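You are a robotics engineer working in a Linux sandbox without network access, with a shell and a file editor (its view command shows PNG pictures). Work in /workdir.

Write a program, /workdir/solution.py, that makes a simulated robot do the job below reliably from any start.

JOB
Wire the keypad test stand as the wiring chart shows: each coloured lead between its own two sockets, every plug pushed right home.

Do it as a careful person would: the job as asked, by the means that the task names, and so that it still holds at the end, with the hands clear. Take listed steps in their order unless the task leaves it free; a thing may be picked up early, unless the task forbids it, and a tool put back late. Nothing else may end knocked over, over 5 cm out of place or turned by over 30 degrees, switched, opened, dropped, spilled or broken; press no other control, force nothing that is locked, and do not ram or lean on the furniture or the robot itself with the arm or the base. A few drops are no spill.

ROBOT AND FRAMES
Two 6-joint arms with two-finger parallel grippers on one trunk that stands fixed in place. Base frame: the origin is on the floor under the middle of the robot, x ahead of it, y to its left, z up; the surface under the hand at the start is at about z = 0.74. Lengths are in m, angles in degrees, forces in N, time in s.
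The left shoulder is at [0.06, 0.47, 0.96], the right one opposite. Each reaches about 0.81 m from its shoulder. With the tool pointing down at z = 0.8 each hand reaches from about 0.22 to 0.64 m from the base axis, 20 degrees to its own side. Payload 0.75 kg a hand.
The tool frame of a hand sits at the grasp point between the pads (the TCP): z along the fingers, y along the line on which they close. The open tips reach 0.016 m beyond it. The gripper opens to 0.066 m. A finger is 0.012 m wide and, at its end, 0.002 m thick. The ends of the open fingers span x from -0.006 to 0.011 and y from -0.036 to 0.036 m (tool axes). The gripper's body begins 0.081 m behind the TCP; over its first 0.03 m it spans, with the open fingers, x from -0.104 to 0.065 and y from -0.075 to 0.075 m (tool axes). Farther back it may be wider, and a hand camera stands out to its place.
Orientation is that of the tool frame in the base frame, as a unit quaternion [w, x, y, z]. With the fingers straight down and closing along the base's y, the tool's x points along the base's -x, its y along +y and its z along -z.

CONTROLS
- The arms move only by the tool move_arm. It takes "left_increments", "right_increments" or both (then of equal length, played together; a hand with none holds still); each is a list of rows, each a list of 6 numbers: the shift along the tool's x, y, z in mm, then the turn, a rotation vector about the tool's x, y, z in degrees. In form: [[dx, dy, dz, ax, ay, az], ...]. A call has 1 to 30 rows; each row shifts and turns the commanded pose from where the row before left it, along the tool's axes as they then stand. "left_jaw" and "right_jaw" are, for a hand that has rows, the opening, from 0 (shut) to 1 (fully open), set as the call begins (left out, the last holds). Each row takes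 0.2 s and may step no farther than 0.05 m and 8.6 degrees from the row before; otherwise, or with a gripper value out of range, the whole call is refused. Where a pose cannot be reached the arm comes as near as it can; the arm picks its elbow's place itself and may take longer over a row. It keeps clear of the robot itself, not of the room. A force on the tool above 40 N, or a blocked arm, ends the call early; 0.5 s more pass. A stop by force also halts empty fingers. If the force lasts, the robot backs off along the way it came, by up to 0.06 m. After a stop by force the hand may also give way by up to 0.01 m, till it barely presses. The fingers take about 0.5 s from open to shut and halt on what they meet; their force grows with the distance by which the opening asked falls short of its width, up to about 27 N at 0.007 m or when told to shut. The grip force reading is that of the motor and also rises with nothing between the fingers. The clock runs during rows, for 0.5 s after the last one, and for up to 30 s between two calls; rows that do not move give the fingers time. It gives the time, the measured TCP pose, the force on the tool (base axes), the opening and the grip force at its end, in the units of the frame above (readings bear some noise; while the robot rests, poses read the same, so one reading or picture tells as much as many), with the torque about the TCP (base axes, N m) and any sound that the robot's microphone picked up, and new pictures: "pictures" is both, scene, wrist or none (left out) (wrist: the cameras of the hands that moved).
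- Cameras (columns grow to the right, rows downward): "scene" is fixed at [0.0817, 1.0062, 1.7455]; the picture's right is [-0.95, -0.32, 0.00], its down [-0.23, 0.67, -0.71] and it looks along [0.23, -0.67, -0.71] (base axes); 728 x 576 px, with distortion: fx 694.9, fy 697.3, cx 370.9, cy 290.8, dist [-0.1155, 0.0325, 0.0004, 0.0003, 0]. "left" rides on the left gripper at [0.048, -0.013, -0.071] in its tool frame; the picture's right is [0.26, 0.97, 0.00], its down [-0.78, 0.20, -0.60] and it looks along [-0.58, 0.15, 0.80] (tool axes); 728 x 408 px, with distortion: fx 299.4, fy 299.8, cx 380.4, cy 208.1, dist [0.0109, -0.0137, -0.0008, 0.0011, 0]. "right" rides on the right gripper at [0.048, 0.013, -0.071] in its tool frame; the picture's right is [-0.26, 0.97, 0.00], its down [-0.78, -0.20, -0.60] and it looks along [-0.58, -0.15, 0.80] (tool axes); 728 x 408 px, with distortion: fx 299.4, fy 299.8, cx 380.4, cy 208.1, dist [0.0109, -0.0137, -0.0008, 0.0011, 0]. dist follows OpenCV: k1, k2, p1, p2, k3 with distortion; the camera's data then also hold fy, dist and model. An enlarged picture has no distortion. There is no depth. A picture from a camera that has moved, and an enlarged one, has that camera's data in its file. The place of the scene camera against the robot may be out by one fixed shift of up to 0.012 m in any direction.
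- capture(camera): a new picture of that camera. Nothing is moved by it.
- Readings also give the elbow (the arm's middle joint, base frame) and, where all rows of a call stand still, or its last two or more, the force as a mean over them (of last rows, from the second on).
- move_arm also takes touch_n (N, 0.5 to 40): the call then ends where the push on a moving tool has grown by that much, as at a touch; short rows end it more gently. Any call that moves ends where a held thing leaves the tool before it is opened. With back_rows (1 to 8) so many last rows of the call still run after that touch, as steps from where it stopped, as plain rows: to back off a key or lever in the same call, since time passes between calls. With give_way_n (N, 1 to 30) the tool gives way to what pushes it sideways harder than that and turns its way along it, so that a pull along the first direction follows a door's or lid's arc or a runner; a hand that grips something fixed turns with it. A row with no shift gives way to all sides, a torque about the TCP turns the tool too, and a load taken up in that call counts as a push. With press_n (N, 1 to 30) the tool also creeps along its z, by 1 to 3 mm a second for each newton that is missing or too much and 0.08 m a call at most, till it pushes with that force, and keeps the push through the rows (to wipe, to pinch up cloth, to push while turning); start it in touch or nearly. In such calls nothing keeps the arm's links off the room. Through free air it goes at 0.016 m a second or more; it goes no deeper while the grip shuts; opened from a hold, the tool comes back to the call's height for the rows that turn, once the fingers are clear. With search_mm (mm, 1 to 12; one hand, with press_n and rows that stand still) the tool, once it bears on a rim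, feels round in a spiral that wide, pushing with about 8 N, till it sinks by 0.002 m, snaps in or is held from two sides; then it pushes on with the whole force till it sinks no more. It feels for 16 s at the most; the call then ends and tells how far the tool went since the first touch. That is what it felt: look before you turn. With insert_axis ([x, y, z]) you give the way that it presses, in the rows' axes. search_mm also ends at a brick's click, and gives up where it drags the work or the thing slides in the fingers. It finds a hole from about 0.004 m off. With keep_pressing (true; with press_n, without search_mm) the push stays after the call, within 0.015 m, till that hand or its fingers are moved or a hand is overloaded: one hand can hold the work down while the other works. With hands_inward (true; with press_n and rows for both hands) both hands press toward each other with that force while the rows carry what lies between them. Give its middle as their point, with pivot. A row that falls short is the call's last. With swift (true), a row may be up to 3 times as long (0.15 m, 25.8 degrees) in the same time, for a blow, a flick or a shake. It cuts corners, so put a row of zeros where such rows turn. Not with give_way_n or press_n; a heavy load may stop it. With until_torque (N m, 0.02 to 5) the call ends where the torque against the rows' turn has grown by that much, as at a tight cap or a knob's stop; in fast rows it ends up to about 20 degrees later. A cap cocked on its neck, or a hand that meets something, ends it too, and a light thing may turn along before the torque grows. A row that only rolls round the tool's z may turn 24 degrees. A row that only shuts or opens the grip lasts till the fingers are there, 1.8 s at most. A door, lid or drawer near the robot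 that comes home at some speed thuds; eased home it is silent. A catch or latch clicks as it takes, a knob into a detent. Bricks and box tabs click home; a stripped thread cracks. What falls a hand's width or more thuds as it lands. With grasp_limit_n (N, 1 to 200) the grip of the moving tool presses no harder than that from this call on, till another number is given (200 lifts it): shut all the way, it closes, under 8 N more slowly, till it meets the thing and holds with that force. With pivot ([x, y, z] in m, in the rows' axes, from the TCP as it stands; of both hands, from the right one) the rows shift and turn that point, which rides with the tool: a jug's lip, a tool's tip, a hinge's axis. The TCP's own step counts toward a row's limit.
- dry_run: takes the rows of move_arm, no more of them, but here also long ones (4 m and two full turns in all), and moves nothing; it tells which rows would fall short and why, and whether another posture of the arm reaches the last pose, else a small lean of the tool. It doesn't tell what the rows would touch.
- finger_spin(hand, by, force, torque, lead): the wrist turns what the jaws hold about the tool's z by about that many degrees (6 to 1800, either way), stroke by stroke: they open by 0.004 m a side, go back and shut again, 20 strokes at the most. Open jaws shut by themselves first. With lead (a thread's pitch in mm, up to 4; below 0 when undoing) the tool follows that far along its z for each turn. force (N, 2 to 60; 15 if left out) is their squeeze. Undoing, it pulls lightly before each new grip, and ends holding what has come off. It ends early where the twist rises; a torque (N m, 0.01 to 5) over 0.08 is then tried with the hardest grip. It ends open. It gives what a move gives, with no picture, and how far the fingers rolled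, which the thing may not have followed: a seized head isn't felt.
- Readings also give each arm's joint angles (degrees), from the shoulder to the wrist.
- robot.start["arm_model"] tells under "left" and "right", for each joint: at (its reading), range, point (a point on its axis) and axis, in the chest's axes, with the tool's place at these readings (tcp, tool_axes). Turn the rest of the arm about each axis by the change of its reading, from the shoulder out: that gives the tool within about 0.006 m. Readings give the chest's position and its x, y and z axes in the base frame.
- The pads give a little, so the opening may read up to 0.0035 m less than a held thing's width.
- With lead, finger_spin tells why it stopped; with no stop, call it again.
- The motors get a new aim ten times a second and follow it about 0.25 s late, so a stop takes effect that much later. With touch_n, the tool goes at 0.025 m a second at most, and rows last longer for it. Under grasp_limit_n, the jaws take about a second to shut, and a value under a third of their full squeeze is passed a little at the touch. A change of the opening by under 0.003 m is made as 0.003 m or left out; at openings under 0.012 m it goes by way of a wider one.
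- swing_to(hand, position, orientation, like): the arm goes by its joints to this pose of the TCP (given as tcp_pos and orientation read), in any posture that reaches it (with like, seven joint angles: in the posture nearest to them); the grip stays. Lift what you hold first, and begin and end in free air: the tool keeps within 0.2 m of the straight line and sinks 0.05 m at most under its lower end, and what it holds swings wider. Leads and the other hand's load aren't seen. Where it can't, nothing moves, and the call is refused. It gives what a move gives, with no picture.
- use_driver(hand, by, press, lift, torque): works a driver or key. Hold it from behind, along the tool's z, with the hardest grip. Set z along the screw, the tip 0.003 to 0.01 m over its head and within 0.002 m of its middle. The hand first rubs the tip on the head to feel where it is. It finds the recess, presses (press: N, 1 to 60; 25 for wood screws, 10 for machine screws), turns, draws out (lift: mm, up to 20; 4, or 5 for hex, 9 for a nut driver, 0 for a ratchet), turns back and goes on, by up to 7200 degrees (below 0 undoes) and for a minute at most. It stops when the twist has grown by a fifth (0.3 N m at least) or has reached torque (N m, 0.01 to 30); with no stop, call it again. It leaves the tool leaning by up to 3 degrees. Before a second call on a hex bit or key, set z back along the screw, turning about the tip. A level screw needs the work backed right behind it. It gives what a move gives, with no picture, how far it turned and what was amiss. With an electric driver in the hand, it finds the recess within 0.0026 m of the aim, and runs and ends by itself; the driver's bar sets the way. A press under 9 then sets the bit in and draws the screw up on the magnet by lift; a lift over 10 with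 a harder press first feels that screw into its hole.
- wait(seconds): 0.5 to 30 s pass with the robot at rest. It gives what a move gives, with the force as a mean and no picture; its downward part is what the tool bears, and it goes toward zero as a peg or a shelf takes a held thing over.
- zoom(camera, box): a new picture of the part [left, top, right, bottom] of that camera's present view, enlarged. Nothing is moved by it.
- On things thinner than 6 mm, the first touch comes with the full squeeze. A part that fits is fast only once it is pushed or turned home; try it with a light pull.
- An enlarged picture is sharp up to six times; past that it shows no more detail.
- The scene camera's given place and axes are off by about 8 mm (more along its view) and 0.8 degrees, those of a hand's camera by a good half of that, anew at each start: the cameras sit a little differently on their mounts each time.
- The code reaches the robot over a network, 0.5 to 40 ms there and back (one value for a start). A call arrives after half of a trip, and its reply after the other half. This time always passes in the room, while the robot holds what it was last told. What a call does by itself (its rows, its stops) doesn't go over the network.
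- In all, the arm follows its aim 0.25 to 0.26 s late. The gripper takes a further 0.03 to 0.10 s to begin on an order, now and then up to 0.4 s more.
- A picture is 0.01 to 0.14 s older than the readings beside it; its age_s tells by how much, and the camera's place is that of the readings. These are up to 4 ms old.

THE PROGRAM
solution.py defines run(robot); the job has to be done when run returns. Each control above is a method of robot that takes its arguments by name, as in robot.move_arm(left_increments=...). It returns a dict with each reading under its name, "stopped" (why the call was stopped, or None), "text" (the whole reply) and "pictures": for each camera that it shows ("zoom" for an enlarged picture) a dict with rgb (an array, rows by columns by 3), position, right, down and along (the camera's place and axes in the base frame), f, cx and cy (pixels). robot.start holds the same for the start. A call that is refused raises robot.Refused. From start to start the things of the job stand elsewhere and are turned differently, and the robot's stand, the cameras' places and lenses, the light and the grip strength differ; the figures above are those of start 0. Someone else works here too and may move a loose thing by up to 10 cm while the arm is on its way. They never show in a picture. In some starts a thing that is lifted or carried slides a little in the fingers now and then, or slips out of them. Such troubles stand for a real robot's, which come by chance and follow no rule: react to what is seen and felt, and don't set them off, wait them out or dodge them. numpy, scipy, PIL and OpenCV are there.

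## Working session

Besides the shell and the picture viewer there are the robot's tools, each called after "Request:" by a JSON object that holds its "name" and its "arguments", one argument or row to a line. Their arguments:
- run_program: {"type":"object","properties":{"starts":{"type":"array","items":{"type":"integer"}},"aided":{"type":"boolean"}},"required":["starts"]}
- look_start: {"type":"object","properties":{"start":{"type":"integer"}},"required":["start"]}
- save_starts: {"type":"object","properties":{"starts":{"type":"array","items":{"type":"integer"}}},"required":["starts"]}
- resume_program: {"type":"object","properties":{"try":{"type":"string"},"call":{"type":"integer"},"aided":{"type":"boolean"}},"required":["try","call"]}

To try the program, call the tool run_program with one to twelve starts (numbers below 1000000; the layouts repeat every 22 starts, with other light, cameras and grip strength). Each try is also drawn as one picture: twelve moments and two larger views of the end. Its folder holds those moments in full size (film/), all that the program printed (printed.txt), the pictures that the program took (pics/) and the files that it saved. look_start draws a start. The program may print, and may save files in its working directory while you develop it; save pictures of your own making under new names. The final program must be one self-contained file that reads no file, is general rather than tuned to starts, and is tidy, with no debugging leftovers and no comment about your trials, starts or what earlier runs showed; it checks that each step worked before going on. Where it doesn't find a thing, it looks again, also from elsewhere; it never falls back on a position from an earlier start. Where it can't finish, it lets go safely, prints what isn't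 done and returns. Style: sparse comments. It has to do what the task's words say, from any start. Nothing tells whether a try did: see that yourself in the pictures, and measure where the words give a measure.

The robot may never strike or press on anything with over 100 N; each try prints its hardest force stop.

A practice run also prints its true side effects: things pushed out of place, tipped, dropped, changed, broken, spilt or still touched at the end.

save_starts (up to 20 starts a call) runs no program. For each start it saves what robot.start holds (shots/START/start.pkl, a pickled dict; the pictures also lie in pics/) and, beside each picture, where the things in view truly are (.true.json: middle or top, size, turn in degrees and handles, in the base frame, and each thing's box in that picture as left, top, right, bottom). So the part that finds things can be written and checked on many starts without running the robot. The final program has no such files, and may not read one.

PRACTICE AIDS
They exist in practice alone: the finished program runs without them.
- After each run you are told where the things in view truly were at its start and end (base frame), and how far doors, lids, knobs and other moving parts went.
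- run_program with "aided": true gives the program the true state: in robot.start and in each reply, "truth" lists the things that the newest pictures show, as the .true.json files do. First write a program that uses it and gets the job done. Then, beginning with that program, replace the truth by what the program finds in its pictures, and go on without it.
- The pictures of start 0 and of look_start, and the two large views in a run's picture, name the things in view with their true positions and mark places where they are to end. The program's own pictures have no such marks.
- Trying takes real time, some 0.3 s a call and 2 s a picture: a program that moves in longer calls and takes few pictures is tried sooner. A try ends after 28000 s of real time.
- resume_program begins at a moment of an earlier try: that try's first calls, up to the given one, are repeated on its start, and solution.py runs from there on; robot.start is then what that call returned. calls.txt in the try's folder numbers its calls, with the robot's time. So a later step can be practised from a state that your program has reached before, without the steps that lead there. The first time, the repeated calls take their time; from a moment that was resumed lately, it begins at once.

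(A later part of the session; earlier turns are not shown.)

View /workdir/tmp/o.png

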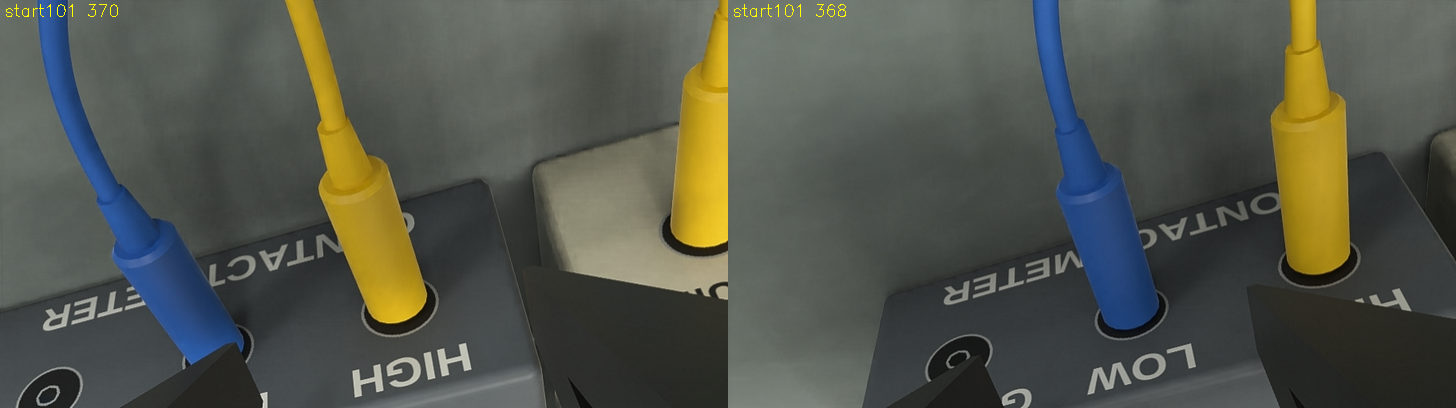

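```bash
cd /workdir; ls; wc -l dev/*.py; grep -n "make_sure\|STROKES\|0.0007" dev/main.py
```

```text
__pycache__
dev
pics
runs
shots
solution.py
start0
tmp
   249 dev/arm.py
    84 dev/base.py
    20 dev/dbg.py
     7 dev/final.py
  1676 dev/final_solution.py
   749 dev/main.py
   136 dev/main1.py
   114 dev/plan.py
   104 dev/probe_old.py
    30 dev/t.py
    39 dev/test2.py
    30 dev/test2head.py
   555 dev/vis.py
  3793 total
338:        arm.creep(backed(pose, -0.0007), step=0.006, rest=0)
446:        fit = fit_plug(cam, colour, guesses(*held, HELD), [0.004, 0.0007, 0.003, 0.025, 0.12], usable)
497:    def push_home(self, arm, held, socket, roll, lag, strokes=STROKES):
575:                    if off < 0.0007 and depth > -0.003:
597:                self.make_sure(socket)
630:            self.make_sure(socket)
634:    def make_sure(self, socket):
661:            if socket in self.firm and gap < (0.0007 if sharp else 0.003):
676:                self.push_home(arm, held, socket, roll, lag, STROKES[1:5] if light else STROKES)
724:            self.home = {s for s in sorted(self.plugged, reverse=right in self.out) if self.attempt(self.make_sure, s)}
```

```bash
cd /workdir; sed -n 1,380p dev/main.py
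```

```text
class Job:
    def __init__(self, robot):
        self.stand = np.array([0.5, 0.07, TABLE_Z, 0])
        self.arms = [Arm(robot, name, self.stand) for name in ('left', 'right')]
        self.out, self.blinkered, self.holding = set(self.arms), set(), None
        self.views, self.wiring, self.reaches = [], {}, {}
        self.lying, self.false, self.under, self.caught = {colour: [] for colour in COLOURS}, [], set(), set()
        self.plugged, self.firm, self.home = set(), set(), set()
        self.attempts, self.tries, self.tows, self.troubles = Counter(), Counter(), Counter(), {}
        self.doing, self.failed, self.pinched = None, {colour: [] for colour in COLOURS}, []

    def use(self, arm):
        for other in [a for a in self.arms if a in self.out and a is not arm]:
            other.forget()
            other.move((np.array([0.28, 0.38 * other.side, 1.0]) - self.stand[:3], tool_axes()), step=0.048)
        self.out = {arm}
        return arm

    # Finding the stand, the chart and the plugs

    def refit(self):
        """Fits the stand's place and the arms' joint offsets to all views of the sockets so far."""
        def errors(x):
            self.stand[:] = x[:4]
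            for arm, offset in zip(self.arms, x[4:].reshape(2, 6)):
                arm.offset = offset.copy()
            e = [[(x[2] - TABLE_Z) / 0.003, x[3] / 3], (x[4:].reshape(2, 6) / np.radians([0.5, 0.5, 0.5, 2.5, 2.5, 2.5])).ravel()]
            for arm, q, seen, angle in self.views:
                cam = arm.camera(q=q)
                e += [(cam.p - seen.p) / 0.0015, rotation_vector(cam.R @ seen.R.T) / angle]
            return np.concatenate(e)
        for arm in self.arms:
            arm.forget()
        x = np.concatenate([self.stand] + [arm.offset for arm in self.arms])
        for _ in range(12):
            J, e = approx_fprime(x, errors, 1e-6), errors(x)
            weight = (1 + (e / 2) ** 2) ** -0.25
            step = np.linalg.lstsq(J * weight[:, None], e * weight, rcond=None)[0]
            x = x - step
            if abs(J @ step).max() < 0.05:
                break
        errors(x)
        say('refit', self.stand, [np.degrees(a.offset).round(2).tolist() for a in self.arms], 'last', (errors(x)[-6:] * ([1.5] * 3 + [np.degrees(self.views[-1][3])] * 3)).round(1), _)

    def socket_view(self, arm, pose):
        arm.forget()
        pic = arm.move(pose, jaw=0, step=0.048, rest=2, look=True)
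        found = find_sockets(arm.camera(pic))
        say('found', list(found))
        if len(found) < 7:
            return False
        cam, error = pose_from_sockets(arm.camera(pic), found)
        if error > 2:
            return False
        ids = sorted(found)
        zooms = [arm.zoom(SOCKETS[group], 22, cam) for group in (ids[:len(ids) // 2], ids[len(ids) // 2:])]
        cam, count = fit_rings(cam, [(z, arm.unhidden(z)) for z in zooms], ids, SOCKETS[ids].mean(0), [0.01] * 3 + [0.1] * 3)
        if count < 150:
            return False
        self.views.append((arm, arm.q, cam, 0.007))
        self.refit()
        return True

    def calibrate(self, arm):
        s = self.use(arm).side
        for y, z, opening in ((0.13, 0.24, 0.04), (0.05, 0.3, 0.034), (0.2, 0.3, 0.046)):
            arm.move(([-0.1, s * y, z], tool_axes(-14 * s, 45)), jaw=opening, step=0.048)
            if arm.calibrate_mount(arm.picture([215, 80, 535, 260])):
                break
        else:
            raise Failed('the %s camera could not be calibrated' % arm.name)
        if abs(arm.mount_p[1]) > 0.019:
            self.blinkered.add(arm)
        agreeing = 0
        for x, y, z, yaw, tilt in SOCKET_VIEWS:
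            pose = [x, s * y, z], tool_axes(-s * yaw, tilt)
            if strain(arm, *pose) < np.inf and self.socket_view(arm, pose):
                agreeing = sum(a is arm and np.linalg.norm(a.camera(q=q).p - cam.p) < 0.008 for a, q, cam, _ in self.views)
                if agreeing >= 2:
                    return
        if not agreeing:
            raise Failed('the sockets were not found')

    def read_wiring(self):
        for arm, (x, y, z, tilt) in product(self.arms, CHART_VIEWS):
            self.use(arm).move(([x, arm.side * y, z], tool_axes(-10 * arm.side, tilt)), jaw=0, step=0.048)
            wiring = read_chart(arm.camera(arm.zoom([[0.25, 0.3, 0.21], [0.25, -0.32, 0.21]], 10)))
            say('wiring', wiring)
            if wiring:
                return wiring
        raise Failed('the wiring chart could not be read')

    def table_mask(self, arm, cam):
        usable = arm.unhidden(cam.pic)
        for lo, hi in STAND_BOXES + [plug_box(s) for s in self.plugged]:
            points = np.array([*product(np.linspace(lo[0], hi[0], 4), np.linspace(lo[1], hi[1], 13), (max(lo[2], 0), hi[2]))])
            ahead = points[(points - cam.p) @ cam.R[:, 2] > 0.03]
            if len(ahead):
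                cv2.fillConvexPoly(usable, cv2.convexHull(cam.px(ahead).round().astype(np.int32)), 0)
        return usable

    def plugs_in(self, arm, pic, colour, centre, reach, least=PLAIN):
        cam = arm.camera(pic)
        usable = self.table_mask(arm, cam)
        x, y = centre[:2]
        grid = table_grid(max(x - reach, -0.32), min(x + reach, 0.2), max(y - reach, -0.49), y + reach)
        found = [f for f in find_plugs(cam, colour, grid, usable) if -0.44 < f[1][1] < 0.5 and on_table(cam, usable, *f[1:])]
        say('   plugs', colour, [(round(f[0], 2), f[1][:2].round(3).tolist(), round(heading(f[2]))) for f in found])
        return [(score, c + axis * BODY_L / 2, axis) for score, c, axis in found
                if score > least and all(np.linalg.norm(c - f) > 0.02 for k, f in self.false if k == colour)]

    def look_down(self, centre, arm=None):
        centre = np.clip(centre[:2], [-0.25, -0.36], [0.04, 0.5])

        def options():
            for a in [arm] if arm else self.arms:
                for tilt in (0, -15, 12, 24):
                    R = tool_axes(0, tilt)
                    pose = np.r_[centre, 0] - R @ [-0.075, 0, 0.2], R
                    yield min(strain(a, *pose), 50 - tilt) + (tilt + 15) / 20 + 2 * (a not in self.out), a, pose
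        _, arm, pose = min(options(), key=lambda o: o[0])
        self.use(arm).forget()
        return arm, arm.move(pose, jaw=0.066, step=0.048, rest=1, look=True)

    def overview(self, centre, colours, arm=None, least=PLAIN):
        arm, pic = self.look_down(centre, arm)
        return {colour: self.plugs_in(arm, pic, colour, centre, 0.26, least) for colour in colours}

    def survey(self, arm, places):
        for y in places:
            for colour, found in self.overview(np.array([-0.08, y]), COLOURS, arm).items():
                self.lying[colour] = distinct(self.lying[colour] + found)[:2]

    def find_crossings(self):
        bends = {c: np.mean([origin - axis * 0.13 for _, origin, axis in plugs], 0) for c, plugs in self.lying.items() if plugs}
        for a, b in combinations(bends, 2):
            if (abs(bends[a] - bends[b]) < [0.15, 0.11, 1]).all():
                arm, pic = self.look_down([max(bends[a][0], bends[b][0]) - 0.015, (bends[a][1] + bends[b][1]) / 2])
                lower = lower_lead(pic['rgb'], self.table_mask(arm, arm.camera(pic)), (a, b))
                say('crossing', a, b, 'lower', lower, 'call', arm.robot.n)
                if lower:
                    self.under.add((lower, a if lower == b else b))

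    def open_sockets(self, colour):
        return [s for s in sorted(self.wiring) if self.wiring[s] == colour and s not in self.plugged]

    def other_plugs(self, colour):
        return [plug for c in COLOURS if c != colour and self.open_sockets(c) for plug in self.lying[c]]

    def search(self, colour):
        wanted = len(self.open_sockets(colour))
        known = [origin - axis * BODY_L / 2 for _, origin, axis in self.lying[colour]]
        last = np.mean(known, 0)[:2] if known else np.array([-0.08, SOCKET_Y[self.open_sockets(colour)].mean()])
        elsewhere = sorted((p for p in SWEEP if np.linalg.norm(p - last) > 0.04), key=lambda p: np.linalg.norm(p - last))
        found = []
        for k, place in enumerate([last] + elsewhere):
            found = distinct(self.overview(place, [colour], least=FAINT)[colour] + found)[:wanted]
            plain, sure = [f for f in found if f[0] > PLAIN], sum(f[0] > SURE for f in found)
            if sure == wanted or (sure and k >= 2) or (plain and k >= 4):
                break
        self.lying[colour] = plain or found[:1]
        return self.lying[colour]

    def follow(self, colour, origin, axis):
        arm, pic = self.look_down(origin - axis * 0.075)
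        found = self.plugs_in(arm, pic, colour, origin, 0.06)
        _, origin, axis = min(found, key=lambda f: np.linalg.norm(f[1] - origin), default=(0, origin, axis))
        cam = arm.camera(pic)
        usable = self.table_mask(arm, cam)
        return *find_cord(cam, usable, colour, origin, axis), cam, usable

    def pinned(self, colour, origin, axis, socket):
        """Whether the cord runs under a finished lead that it would drag along to this socket."""
        ys = origin[1] - axis[1] * np.array([0, 0.14])
        for other in COLOURS:
            ends = SOCKET_Y[[s for s in self.plugged if self.wiring[s] == other]]
            far = len(ends) == 2 and abs(ends - SOCKET_Y[socket]).min() > 0.1
            if far and ys.min() < ends.max() + 0.04 and ys.max() > ends.min() - 0.04:
                _, cord, cam, _ = self.follow(colour, origin, axis)
                mask = opened(colour_mask(cam.rgb, other, 0.4) > 0.9, 2)
                say('   pinned?', other, last_cover(cam, cord, mask))
                if last_cover(cam, cord, mask) > BODY_L + 0.012:
                    return True
        return False

    # Choosing

    def reach(self, arm, socket, tilt):
        near = frozenset(s for s in self.plugged if abs(s - socket) == 1)
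        if (arm, socket, tilt, near) not in self.reaches:
            self.reaches[arm, socket, tilt, near] = best_roll(arm, nominal_hold(tilt), socket, near)
        return self.reaches[arm, socket, tilt, near]

    def ways(self, origin, axis, socket):
        out = []
        for arm in self.arms:
            for tilt in TILTS:
                cost = pick_cost(arm, origin, axis, tilt, self.plugged) + 0.5 * self.attempts[socket, arm, tilt]
                if cost < np.inf:
                    out += [(cost + self.reach(arm, socket, tilt)[0], arm, tilt, True), (cost + DETOUR, arm, tilt, False)]
        return sorted(out, key=lambda w: w[0])

    def can_take(self, colour, score, origin, axis):
        return score > PLAIN and bool(self.ways(origin, axis, self.open_sockets(colour)[0]))

    def stranded(self, colour, plugs):
        """The plug that no hand can take, or that its mate would drag against the stand's corner."""
        for plug in sorted(plugs, key=lambda f: abs(f[1][1])):
            if (len(plugs) == 2 and beside_stand(plug[1])) or not self.can_take(colour, *plug):
                return plug[1:]
        return None

    def anchors(self, colour):
        return [SOCKETS[s] - FORWARD * 0.045 for s in self.plugged if self.wiring[s] == colour]

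    def pinches(self, colour, cord, cam, others, cover):
        for stretch in cord[3:28:2]:
            overhang = max(0, *(TABLE_CORNER + 0.015 - stretch.point[:2]))
            if stretch.shown and overhang < 0.055:
                way = 1 if stretch.axis[0] > -0.2 else -1
                crowd = covered(cam, others, stretch.point, stretch.axis, (-0.008, 0.009), 0.015, UP)
                crowd += sum(max(0, 0.8 - 20 * np.linalg.norm(stretch.point - p)) for c, p in self.pinched if c == colour)
                for arm, tilt in product(self.arms, (8, 20)):
                    cost = pick_cost(arm, *pinch(stretch.point, way * stretch.axis, tilt), self.plugged)
                    cost = 0.5 * cost + 0.02 * tilt + 0.3 * (arm not in self.out)
                    if cost < np.inf:
                        cost += 15 * crowd + 60 * overhang + 10 * stretch.back + 6 * (stretch.back < cover + 0.015)
                        yield cost, stretch, way, arm, tilt

    def tow_plans(self, colour, origin, cord, cam, usable):
        others = foreign(cam.rgb, colour, 1.1) * usable
        rest = (cord_mask(cam, usable, colour, origin) > 0.5).astype(np.uint8)
        cv2.polylines(rest, [cam.px([origin] + [s.point for s in cord]).round().astype(np.int32)], False, 0, 11)
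        cover, lengths = last_cover(cam, cord, others), (0.05, 0.08, 0.11, 0.14, 0.18, 0.22)
        pulls = np.array([turn('z', angle) @ FORWARD * far for far in lengths for angle in range(60, 301, 15)])
        pinches = self.pinches(colour, cord, cam, np.maximum(others, rest), cover)
        for first, stretch, way, arm, tilt in sorted(pinches, key=lambda p: p[0])[:4]:
            targets, need, plans = stretch.point + pulls, max(0.05, (cover + 0.02) * (stretch.back > cover)), []
            for target, end, scrapes in zip(targets, *trail(stretch, targets, origin * [1, 1, 0] + UP * CORD_R)):
                slack = all(np.linalg.norm(target - a) < 0.3 - stretch.back for a in self.anchors(colour))
                if slack and free_to_use(target) and PLATFORM[0] + 0.035 - self.stand[0] < target[0] < FREE_X[1]:
                    axis = unit(end - target)
                    cost = (8 * covered(cam, others, end, axis, (-0.01, 0.04), 0.02, UP)
                            + 40 * max(0, need - np.linalg.norm(end - origin)) + 6 * scrapes + 40 * max(0, end[0] + 0.06)
                            + (heading(axis) / 70) ** 2 + 3 * np.linalg.norm(target - stretch.point))
                    plans.append((first + cost, target, end + UP * (BODY_R - CORD_R), axis))
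            for cost, target, end, axis in sorted(plans, key=lambda p: p[0])[:8]:
                after = min([w[0] for w in self.ways(end, axis, self.open_sockets(colour)[0])] + [12])
                cost += 0.3 * after + 0.3 * pick_cost(arm, *pinch(target, way * axis, tilt), self.plugged)
                if cost < np.inf:
                    last = grip_pose(*pinch(target, way * axis, tilt))
                    yield cost, arm, stretch.point, way * stretch.axis, tilt, last, (1, end, axis)

    def tangle(self, plugs, k, socket, sockets):
        other = plugs[1 - k][1]
        end = dragged(other, socket)
        buried = np.linalg.norm(end - other) > 0.02 and any(abs(SOCKET_Y[s] - end[1]) < 0.05 for s in self.plugged)
        passes = (SOCKET_Y[socket] - other[1]) * (1 - 2 * k) < 0.01
        return 3 * buried + 2 * passes + 1.5 * (socket != sockets[k]) + 6 * beside_stand(other)

    def choose(self, colour, plugs):
        sockets, options = self.open_sockets(colour), []
        left = frame(unit(sum(f[2] for f in plugs) + FORWARD * 0.1))[:, 1]
        plugs = sorted(plugs, key=lambda f: -f[1] @ left)
        for k, (score, origin, axis) in enumerate(plugs):
            for socket in sockets:
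                extra = 5 * np.linalg.norm(origin - SOCKETS[socket]) + 5 * max(0, 1.15 - score)
                extra += self.tangle(plugs, k, socket, sockets) if len(plugs) == 2 else 0
                for cost, *way in self.ways(origin, axis, socket)[:1]:
                    options.append((0.3 * cost + extra, origin, axis, socket, *way))
        say('   options', [(round(float(o[0]), 2), o[1][:2].round(3).tolist(), o[3], o[4].name, o[5], o[6]) for o in options])
        return min(options, key=lambda o: o[0])[1:]

    def next_colour(self):
        def cost(colour):
            ys = SOCKET_Y[[s for s in self.wiring if self.wiring[s] == colour]]
            covers = sum(np.clip((0.045 - abs(o[1] - ys).min()) / 0.02, 0, 1) + 0.6 * (ys.min() - 0.02 < o[1] < ys.max() + 0.02)
                         for _, o, _ in self.other_plugs(colour))
            hidden = sum(score < 1.1 for score, _, _ in self.lying[colour])
            buried = any(lower == colour and self.open_sockets(upper) for lower, upper in self.under)
            return 6 * buried + covers + 0.4 * hidden + 0.8 * (self.arms[int(ys.mean() + self.stand[1] < 0.03)] not in self.out)
        todo = [c for c in COLOURS if self.open_sockets(c) and self.tries[c] < MAX_TRIES]
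        return min(todo, key=lambda c: (self.tries[c] // 4, len(self.open_sockets(c)), cost(c)), default=None)

    # Handling a plug

    def hover(self, arm, colour, origin, axis, tilt):
        self.use(arm)
        for first in (True, False, False, False):
            pose = grip_pose(origin, axis, tilt)
            pic = arm.move(*[backed(pose, d) for d in (0.1, HOVER)[not first:]], jaw=0.04, step=0.04, rest=1, look=True)
            found = self.plugs_in(arm, pic, colour, origin, 0.075)
            _, seen, along = min(found, key=lambda f: np.linalg.norm(f[1] - origin) - 0.1 * f[0], default=(0, origin, axis))
            if np.linalg.norm(seen - along * BODY_L / 2 - origin + axis * BODY_L / 2) < 0.022:
                zoom = arm.zoom([seen + along * (PIN_L + 0.004), seen - along * (BODY_L + 0.018)], 26)
                cam, usable = arm.camera(zoom), arm.unhidden(zoom)
                fit = fit_plug(cam, colour, guesses(seen, along, LYING), [0.004, 0.004, 0.002, 0.1, 0.012], usable)
                say('   lying', fit)
                if fit.count < 45 or fit.share < 0.5:
                    self.false.append((colour, seen - along * BODY_L / 2))
                    break
                if np.linalg.norm(fit.origin - origin) < 0.02 and fit.axis @ axis > 0.92:
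                    return fit.origin, fit.axis, cam, clutter(cam, usable, colour, fit.origin, fit.axis)
                seen, along = fit.origin, fit.axis
            origin, axis = np.r_[seen[:2], BODY_R], unit(along * [1, 1, 0])
            if pick_cost(arm, origin, axis, tilt, self.plugged) == np.inf:
                self.lying[colour] = [(1, origin, axis)]
                if not self.ways(origin, axis, self.open_sockets(colour)[0]):
                    self.caught.add(colour)
                break
        raise Failed('the %s plug does not lie as it was seen' % colour)

    def entry(self, origin, axis, tilt, cam, mask):
        """Where along the plug, and how wide open, the fingers come down beside it without taking in another cord."""
        pose, grip = grip_pose(origin, axis, tilt), grip_offset(tilt)

        def crowd(back, opening):
            return covered(cam, mask, origin, axis, (back - 0.007, back + 0.008), opening / 2 + 0.003, -pose[1][:, 2])

        def cost(way):
            ahead, opening = way
            room = min(clearance(*backed(shifted(pose, axis * ahead), d), opening, self.plugged) for d in (0, 0.016))
            return (crowd(grip - ahead, opening) + 0.2 * crowd(grip, opening) + 0.03 * crowding(room + 0.003)
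                    + max(3.5 * ahead, -5 * ahead) + (OPENING - opening) * 8)
        ahead, opening = min(product(np.arange(-4, 6) * 0.007, (OPENING, 0.021)), key=cost)
        say('   pick', origin.round(4), axis.round(3), 'ahead %.3f' % ahead, opening, 'crowd %.2f -> %.2f' % (crowd(grip, OPENING), crowd(grip - ahead, opening)))
        return ahead, opening, crowd(grip - ahead, opening) > 0.14

    def grip(self, arm, pose, opening, entry=None):
        above = [backed(entry, 0.035), backed(entry, 0.016)] if entry else [backed(pose, 0.016)]
        arm.creep(*above, jaw=opening, step=0.012, rest=0)
        sag = arm.sag()
        if entry:
            arm.creep(backed(entry, 0.003), backed(pose, 0.003), step=0.006, rest=0)
            if arm.ease(sag):
                arm.creep(shifted(arm.pose(), UP * 0.004), backed(pose, 0.007), step=0.006, rest=0)
        arm.creep(backed(pose, -0.0007), step=0.006, rest=0)
        if (arm.pose()[0] - pose[0])[2] > 0.001 and arm.force[2] < 4:
            arm.creep(backed(pose, -0.001), rest=0)
        touched = arm.ease(sag)
        arm.send(STILL, jaw=0)
        say('   closed', arm.opening, arm.reply[arm.name + '_grasp_force'], (arm.pose()[0] - pose[0]) * 1000, 'F', arm.force)
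        return touched

    def pick(self, arm, colour, origin, axis, tilt, may_tow):
        """Returns how the plug is held and the way up from the table, or nothing where it had better be towed first."""
        origin, axis, cam, mask = self.hover(arm, colour, origin, axis, tilt)
        pose, level = grip_pose(origin, axis, tilt), unit(axis * [1, 1, 0])
        ahead, opening, crowded = self.entry(origin, axis, tilt, cam, mask)
        if (crowded and may_tow) or clearance(*pose, 0.022, self.plugged) < -0.001:
            return self.tow(colour, origin, level), None
        self.grip(arm, pose, opening, shifted(pose, level * ahead) if ahead else None)
        if not 0.009 < arm.opening < 0.0142:
            raise Failed('the %s plug was missed' % colour)
        here, self.holding = arm.pose(), (colour, tilt)
        under = covered(cam, mask, origin, axis, (-PIN_L, grip_offset(tilt)), BODY_R, -pose[1][:, 2]) > 0.1 and ahead <= 0
        way = [here, shifted(here, UP * 0.005 - level * 0.03 if under else [-0.008, 0, 0.014])]
        way.append(shifted(way[-1], [-0.008, 0, CARRY_Z - 0.02]))
        if way[-1][0][0] > -0.075:
            way.append((np.r_[-0.085, way[-1][0][1:]], here[1]))
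        origin, axis = in_tool(here, origin, axis)
        return (origin * [1, 0, 1], unit(axis * [1, 0, 1])), way

    def tow(self, colour, origin, axis):
        """Draws a plug into the open by its cord."""
        self.doing = 'tow'
        self.caught.discard(colour)
        self.tows[colour] += 1
        self.tries[colour] += self.tows[colour] > 2
        origin, cord, cam, usable = self.follow(colour, origin, axis)
        plan = min(self.tow_plans(colour, origin, cord, cam, usable), key=lambda p: p[0], default=None)
        say('   TOW', origin.round(3), 'cover', last_cover(cam, cord, foreign(cam.rgb, colour, 1.1) * usable), sum(s.shown for s in cord), 'call', self.arms[0].robot.n, plan and (round(plan[0], 2), plan[1].name, plan[2].round(3), round(heading(plan[3])), plan[4], plan[5][0].round(3), plan[6][1].round(3), round(heading(plan[6][2]))))
        if not plan:
            if sum(s.shown for s in cord) < 10:
                self.false.append((colour, origin - axis * BODY_L / 2))
            raise Failed('the %s cord cannot be taken' % colour)
        _, arm, point, along, tilt, end, plug = plan
        self.pinched.append((colour, point))
        pose = grip_pose(*pinch(point, along, tilt))
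```

```bash
cd /workdir; sed -n 380,749p dev/main.py
```

```text
        pose = grip_pose(*pinch(point, along, tilt))
        pic = self.use(arm).move(backed(pose, 0.1), backed(pose, HOVER), jaw=0.04, rest=1, look=True)
        point = centre_on_cord(arm.camera(pic), arm.unhidden(pic), colour, point, along)
        if point is None:
            raise Failed('the %s cord does not lie as it was seen' % colour)
        pose = grip_pose(*pinch(point, along, tilt))
        for deeper in (0, 0.0025, 0.005):
            touched = self.grip(arm, shifted(pose, -UP * deeper), 0.018)
            if touched or arm.opening > 0.0006:
                break
        if not 0.0006 < arm.opening < 0.007:
            raise Failed('the %s cord was missed' % colour)
        self.lying[colour] = [plug] + [f for f in self.lying[colour] if np.linalg.norm(f[1] - origin) > 0.03][:1]
        arm.move(shifted(arm.pose(), UP * 0.04), shifted(end, UP * 0.04), step=0.02)
        self.lower(arm, end)
        self.failed[colour], self.pinched, self.false = [], [], []

    def carry(self, arm, *poses):
        arm.move(*poses, step=0.024)
        self.check_hold(arm)

    def check_hold(self, arm):
        if arm.opening < 0.008:
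            self.holding = None
            raise Failed('the plug slipped out')

    def let_go(self, arm):
        p, R = backed(arm.pose(), 0.045)
        self.holding = None
        arm.move((p, R), (np.r_[p[:2], max(p[2], 0.11)], R), jaw=max(arm.opening, 0.024), wait=2, step=0.025)

    def lower(self, arm, pose):
        arm.move(shifted(pose, UP * 0.016), step=0.02)
        arm.creep(shifted(pose, UP * 0.003), step=0.006, rest=0)
        self.let_go(arm)

    def put_back(self, arm, way):
        """Goes back the way it came, which also undoes a loop that was caught on the way."""
        p, R = arm.pose()
        clear = [(p - FORWARD * 0.015, R), (np.r_[p[0] - 0.03, p[1], max(p[2], CARRY_Z + 0.02)], R)]
        self.carry(arm, *(clear if p[0] > -0.07 and abs(p[1]) < 0.26 else []), *way[:1:-1])
        self.lower(arm, way[0])

    def set_down(self, arm, socket, way):
        (colour, tilt), start = self.holding, arm.pose()[0]
        others = [o - a * k for _, o, a in self.other_plugs(colour) for k in (0, 0.04, 0.09)]
        others += [SOCKETS[s] - FORWARD * k for s in self.plugged for k in (0.05, 0.09, 0.13)]

        def cost(spot):
            crowd = sum(max(0, 0.045 - np.linalg.norm((spot - FORWARD * 0.018 - o)[:2])) for o in others) * 60
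            taut = sum(max(0, np.linalg.norm(spot - FORWARD * 0.04 - a) - 0.22) for a in self.anchors(colour)) * 300
            direct = min([w[0] for w in self.ways(spot, FORWARD, socket) if w[3]] + [20 + 30 * abs(spot[1] - SOCKET_Y[socket])])
            posture = min(pick_cost(arm, spot, FORWARD, tilt, self.plugged), 100)
            return crowd + taut + direct + posture + 3 * np.linalg.norm(spot - start)
        low, high = sorted((start[1], SOCKET_Y[socket]))
        spots = np.array([*product((-0.08, -0.12, -0.16), np.arange(low - 0.06, high + 0.07, 0.03), [BODY_R])])
        spot = min(filter(free_to_use, spots), key=cost)
        pose = grip_pose(spot, FORWARD, tilt)
        say('   set down', spot, cost(spot))
        self.carry(arm, *way, shifted(pose, UP * (CARRY_Z - 0.01)))
        self.lying[colour] = [(1, spot, FORWARD)]
        self.lower(arm, pose)

    def held_plug(self, arm, zoom, colour, held):
        self.check_hold(arm)
        cam, usable = arm.in_hand(zoom), arm.unhidden(zoom)
        fit = fit_plug(cam, colour, guesses(*held, HELD), [0.004, 0.0007, 0.003, 0.025, 0.12], usable)
        say('   held', held[0] * 1000, held[1], '->', fit.origin * 1000, fit.axis, fit.count, '%.2f' % fit.share)
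        if fit.count < 35 or fit.share < 0.5:
            raise Failed('the %s plug sits badly in the fingers' % colour)
        if draped(cam, usable, colour, fit.origin, fit.axis):
            raise Failed('another cord hangs on the %s plug' % colour)
        return fit.origin, fit.axis

    def sight(self, arm, socket, held, pic=None):
        p, R = arm.pose()
        zoom = arm.zoom([p + R @ (held[0] - held[1] * (BODY_L + 0.012)), SOCKETS[socket] + [0, 0, 0.008]], 24)
        cam, views = arm.camera(zoom), [(zoom, arm.unhidden(zoom))]
        shift, score = socket_shift(cam, socket, 0.01 if pic else 0.003)
        sigma = [0.004 if pic else 0.001, 0.003, 0.003] + [0.008] * 3
        cam, count = fit_rings(cam.at(cam.R, cam.p - shift), views, [socket], SOCKETS[socket], sigma)
        say('   shift', shift * 1000, '%.2f' % score, count)
        if score < (0.4 if pic else 0.3) or count < 35:
            return zoom, False
        if pic:
            which = [s for s in range(11) if abs(SOCKET_Y[s] - SOCKET_Y[socket]) < 0.16]
            cam = fit_rings(cam, views + [(pic, arm.unhidden(pic))], which, SOCKETS[socket], [0.002] * 3 + [0.008] * 3)[0]
            self.views.append((arm, arm.q, cam, 0.015))
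        arm.stands_at(cam)
        say('   CORR', 'wide' if pic else 'near', ((arm.pose()[0] + arm.pose()[1] @ (held[0] + held[1] * PIN_L) - p - R @ (held[0] + held[1] * PIN_L)) * 1000).round(2))
        return zoom, True

    def rehearse(self, arm, socket, tilt):
        """Measures the hand's error at a socket beforehand, for a camera that cannot see between the closed fingers."""
        held = nominal_hold(tilt)
        pose = socket_pose(held, socket, self.reach(arm, socket, tilt)[1], -0.012)
        self.use(arm).forget()
        arm.move(backed(pose, 0.08), backed(pose, 0.02), jaw=0.032)
        seen = self.sight(arm, socket, held, arm.creep(backed(pose, 0.008), look=True))[1]
        error = arm.shift, arm.twist
        arm.forget()
        arm.move(backed(pose, 0.08))
        return error if seen else None

    def tip(self, arm, held, socket):
        p, R = arm.pose()
        tip = p + R @ (held[0] + held[1] * PIN_L) - SOCKETS[socket]
        say('      tip', (tip * 1000).round(1), np.degrees(R @ held[1])[1:].round(1), 'F', arm.force, arm.heard, [(t['centre'], t['yaw'], t['tilt']) for t in arm.reply.get('truth', []) if t['name'].endswith('plug') and t['centre'][2] > 0.765 and t['centre'][0] > self.stand[0] - 0.05 and abs(t['centre'][1] - self.stand[1] - SOCKET_Y[socket]) < 0.02])
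        return tip

    def stroke(self, arm, held, pose, lag, force, aside, twist=0):
        """Aims so far beyond the pose that the soft joints deliver this force along the socket's axis."""
        to_base, q = turn('z', self.stand[3]) @ arm.twist.T, arm.joints(*pose, arm.q)[0]
        _, R, J = arm.fk(q + arm.offset)
        wrench = np.r_[to_base @ np.r_[force, aside], np.cross(R @ held[0], to_base @ FORWARD * force) + UP * twist]
        arm.shove(q + lag + J.T @ wrench / STIFFNESS)

    def push_home(self, arm, held, socket, roll, lag, strokes=STROKES):
        """Pushes harder and harder until the plug snaps in, and then once more."""
        trim, arm.heard = np.array([0, -2.]), ''
        tip = self.tip(arm, held, socket)
        for force, y, z in strokes:
            snapped, on_rim = 'snap' in arm.heard, tip[0] < 0.003 and force > (10 if arm.force[0] < -12 else 15)
            if on_rim or tip[0] > PIN_L + 0.005 or abs(tip[1:]).max() > 0.006:
                break
            aside = np.clip(-1500 * tip[1:], -3, 3) + [y, z]
            pose = socket_pose(held, socket, roll, min(tip[0], PIN_L) + 0.002)
            self.stroke(arm, held, pose, lag, force, aside + trim, -0.09 * y)
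            say('   push', force, y, z, 't', arm.reply['t'], trim)
            if not arm.reply['stopped']:
                trim = np.clip(trim + 0.6 * (arm.force[1:] + aside - [1.5 * arm.side, 0]), -8, 8)
            tip = self.tip(arm, held, socket)
            if snapped:
                break
        depth = min(tip[0], PIN_L)
        self.stroke(arm, held, socket_pose(held, socket, roll, depth), lag, 0, [0, 0])
        say('   rest', self.tip(arm, held, socket))
        if 'snap' in arm.heard and depth > 0.006:
            self.firm.add(socket)
        return depth

    def pull_out(self, arm, held, socket, roll, lag, tilt):
        arm.heard = ''
        for force in (8, 14, 19, 23, 26):
            self.stroke(arm, held, socket_pose(held, socket, roll, 0.006), lag, -force, [0, 0])
            say('   PULL OUT', force)
            if self.tip(arm, held, socket)[0] < 0:
                self.check_hold(arm)
                self.plugged.discard(socket)
                self.holding = self.wiring[socket], tilt
                clear = socket_pose(held, socket, roll, -0.045)
                self.set_down(arm, socket, [clear, shifted(clear, UP * 0.03)])
                return self.caught.add(self.wiring[socket])
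        self.stroke(arm, held, socket_pose(held, socket, roll, PIN_L), lag, 0, [0, 0])
        self.let_go(arm)

    def bring(self, arm, way, pose):
        arrival = [shifted(pose, [-0.008, 0, 0.035]), pose]
        self.carry(arm, *way, *arrival)
        for height in (0.1, 0.14, None):
            behind = (arm.pose()[0] - pose[0]) * [0, 1, 0]
            if abs(behind[1]) < 0.013:
                return
            say('SNAG', behind, arm.force)
            if not height:
                raise Failed('the lead is caught')
            # A loop that hangs on the plug slides off its tail once the plug is ahead of the loop's sockets.
            slack = unit(behind) * 0.07
            detour = [slack + [-0.02, 0, 0.04], slack + [0, 0, height], slack + [0.07, 0, height],
                      [0.07, 0, height] - slack / 3, [0, 0, height]]
            self.carry(arm, *[shifted(pose, by) for by in detour], *arrival)

    def insert(self, arm, colour, socket, held, way, rehearsed):
        roll, misses = best_roll(arm, held, socket, self.plugged)[1], 0

        def at(depth):
            return shifted(socket_pose(held, socket, roll, depth), AIMS[misses])
        self.bring(arm, way, at(-0.032))
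        arm.shift, arm.twist = rehearsed or (arm.shift, arm.twist)
        for aside in (0, 0, 0.004, -0.004, 0, 0.007):
            pic = arm.creep(shifted(peephole(arm, held, socket, at(-0.021)), [0, aside, 0]), look=True)
            zoom, seen = self.sight(arm, socket, held, pic)
            held = self.held_plug(arm, zoom, colour, held)
            say('   first', self.tip(arm, held, socket))
            if socket_cost(arm, held, socket, roll, self.plugged) == np.inf:
                cost, roll = best_roll(arm, held, socket, self.plugged)
                if cost == np.inf:
                    raise Failed('the %s plug cannot be put in as it is held' % colour)
                arm.move(at(-0.032), step=0.008)
            elif seen or rehearsed:
                arm.creep(at(-0.009))
                held = self.held_plug(arm, self.sight(arm, socket, held)[0], colour, held)
                for depth in (-0.004, -0.0025, -0.002, -0.0016, -0.0012):
                    arm.creep(at(depth), step=0.004, rest=0)
                    off = abs(self.tip(arm, held, socket) - AIMS[misses])[1:].max()
                    if off < 0.0007 and depth > -0.003:
                        break
                if off > 0.005:
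                    raise Failed('the %s plug is held back from its socket' % colour)
                lag = arm.aim - arm.q
                arm.creep(at(0.0035), step=0.003, rest=0)
                if self.push_home(arm, held, socket, roll, lag) > 0.006:
                    self.plugged.add(socket)
                    self.let_go(arm)
                    return self.refit()
                say('MISS')
                misses = (misses + 1) % len(AIMS)
                self.carry(arm, shifted(at(-0.012), [0, 0, 0.003]), shifted(at(-0.032), [0, 0, 0.004]))
        self.blinkered.add(arm)
        raise Failed('the %s plug would not go into its socket' % colour)

    def wire(self, colour):
        self.doing = 'search'
        plugs = self.search(colour)
        if not plugs:
            self.false = []
            for socket in self.open_sockets(colour):
                self.make_sure(socket)
            raise Failed('no loose %s plug was found' % colour)
        # What has failed twice running is not tried a third time.
        lately, tows = self.failed[colour][-2:], self.tows[colour]
        may_tow = lately != ['tow', 'tow'] and (tows < 4 or (tows + self.tries[colour]) % 3 > 0)
        plug = self.stranded(colour, plugs)
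        if plug and (may_tow or not any(self.can_take(colour, *p) for p in plugs)):
            return self.tow(colour, *plug)
        origin, axis, socket, arm, tilt, direct = self.choose(colour, plugs)
        if may_tow and (lately == ['pick', 'pick'] or colour in self.caught or self.pinned(colour, origin, axis, socket)):
            return self.tow(colour, origin, axis)
        self.doing = 'pick'
        rehearsed = self.rehearse(arm, socket, tilt) if direct and arm in self.blinkered else None
        held, way = self.pick(arm, colour, origin, axis, tilt, may_tow)
        if not held:
            return
        self.attempts[socket, arm, tilt] += 1
        self.lying[colour] = [(score, dragged(o, socket), a) for score, o, a in plugs if o is not origin]
        self.false = []
        try:
            if not direct:
                self.tries[colour] += 1
                return self.set_down(arm, socket, way[1:])
            self.insert(arm, colour, socket, held, way[1:], rehearsed)
        except Failed:
            say('PUT BACK')
            if self.holding:
                self.caught.add(colour)
                self.lying[colour] = plugs
                self.put_back(arm, way)
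            raise
        self.tows[colour], self.failed[colour] = 0, []
        if socket not in self.firm:
            self.make_sure(socket)

    # Checking

    def make_sure(self, socket):
        """Looks at the plug in this socket and pushes it again until no gap is left. Returns whether it is home."""
        colour = self.wiring[socket]
        ways = [(self.reach(a, socket, t)[0] + ((t - 17) / 15) ** 2 + (a not in self.out), a, t)
                for a, t in product(self.arms, TILTS)]
        pushes = 0
        for cost, arm, tilt in sorted(ways, key=lambda w: w[0])[:5]:
            if cost == np.inf:
                break
            held, roll = nominal_hold(tilt), self.reach(arm, socket, tilt)[1]
            pose = socket_pose(held, socket, roll, PIN_L)
            self.use(arm).forget()
            far = np.linalg.norm(arm.pose()[0] - backed(pose, HOVER)[0]) > 0.12
            arm.move(*[backed(pose, d) for d in (0.09, HOVER)[not far:]], jaw=0.04, rest=1)
            zoom = arm.zoom(SOCKETS[socket] + [[0.005, 0, 0.008], [-0.055, 0, 0]], 24)
            cam, usable = arm.camera(zoom), arm.unhidden(zoom)
            fit = fit_plug(cam, colour, guesses(SOCKETS[socket], FORWARD, SEATED), [0.004, 0.004, 0.002, 0.04, 0.02], usable)
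            gap, contrast = plug_gap(cam, usable, fit.origin, fit.axis)
            say('   seated', socket, colour, arm.name, tilt, fit.count, '%.2f' % fit.share, ((fit.origin - SOCKETS[socket]) * 1000).round(1), fit.axis.round(3), 'gap %.1f %.2f' % (gap * 1000, contrast), 'call', arm.robot.n)
            if fit.count < 40 or fit.share < 0.45:
                if socket_shift(cam, socket, 0.006)[1] > 0.6:
                    self.plugged.discard(socket)
                    self.firm.discard(socket)
                    return False
                continue
            self.plugged.add(socket)
            gap, sharp = max(gap, 0) if contrast > 0.15 else 0, contrast > 0.15 and fit.share > 0.8
            if socket in self.firm and gap < (0.0007 if sharp else 0.003):
                return True
            arm.shift = SOCKETS[socket] - FORWARD * gap - fit.origin
            pose = socket_pose(held, socket, roll, PIN_L - gap)
            arm.creep(backed(pose, 0.016), jaw=0.024, step=0.012, rest=0)
            arm.creep(pose, step=0.006, rest=0)
            lag = arm.aim - arm.q
            arm.send(STILL, jaw=0)
            say('   regrip', arm.opening)
            if 0.009 < arm.opening < 0.0142:
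                if pushes >= 2 and socket not in self.firm and gap > 0.0013:
                    self.tries[colour] += 1
                    return self.pull_out(arm, held, socket, roll, lag, tilt)
                light = socket in self.firm and not pushes and gap < 0.002
                self.firm.discard(socket)
                self.push_home(arm, held, socket, roll, lag, STROKES[1:5] if light else STROKES)
                if gap < (0.002 if light else 0.0013) and contrast > 0.15:
                    self.firm.add(socket)
                pushes += 1
            self.let_go(arm)
        return False

    def wire_all(self):
        while colour := self.next_colour():
            say('=====', colour, self.open_sockets(colour), 'call', self.arms[0].robot.n)
            self.attempt(self.wire, colour)
            say(self.arms[0].robot.dump() or '')
            if sum(self.tries.values()) > 19: say(1 / 0)

    def attempt(self, step, what):
        try:
            return step(what)
        except (Failed, ValueError, cv2.error) as trouble:
            say('TROUBLE', trouble, '' if isinstance(trouble, Failed) else traceback.format_exc())
            colour = self.wiring.get(what, what)
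            self.tries[colour] += 3 if 'force' in str(trouble) else 1
            self.failed[colour].append(self.doing)
            self.troubles[colour] = trouble
            self.get_clear()

    def get_clear(self):
        for arm in self.out:
            p, R = arm.pose()
            if self.holding and p[0] < -0.06:
                with suppress(Failed):
                    arm.move((np.r_[p[:2], 0.03], R), step=0.01)
            for _ in range(2):
                with suppress(Failed):
                    self.let_go(arm)
                    break

    def work(self):
        left, right = self.arms
        self.calibrate(right)
        self.survey(right, (-0.05, -0.19, -0.33))
        self.calibrate(left)
        self.wiring = self.read_wiring()
        self.survey(left, (0.38, 0.23, 0.09))
        self.find_crossings()
        say('lying', {c: [(round(s, 2), (o[:2] * 1000).round().tolist(), round(heading(a))) for s, o, a in v] for c, v in self.lying.items()})
        for _ in range(3):
            self.wire_all()
            say('===== check', 'call', self.arms[0].robot.n)
            self.home = {s for s in sorted(self.plugged, reverse=right in self.out) if self.attempt(self.make_sure, s)}
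            if self.home == set(self.wiring):
                return

    def report(self):
        say('DONE', sorted(self.home), self.tries)
        if not self.wiring:
            print('Not done: no lead has been wired.')
        for socket in sorted(set(self.wiring) - self.home):
            colour = self.wiring[socket]
            why = self.troubles.get(colour, 'it could not be confirmed')
            print('Not done: the %s plug for socket %d from the left is not home (%s).' % (colour, socket + 1, why))

def run(robot):
    robot = Spy(robot); say('')
    job = Job(robot)
    try:
        job.work()
    except Exception as trouble:
        say(traceback.format_exc())
        print('Stopped early:', trouble)
        job.get_clear()
    with suppress(Failed):
        job.use(None)
    job.report()
    say(robot.dump() or '')
```

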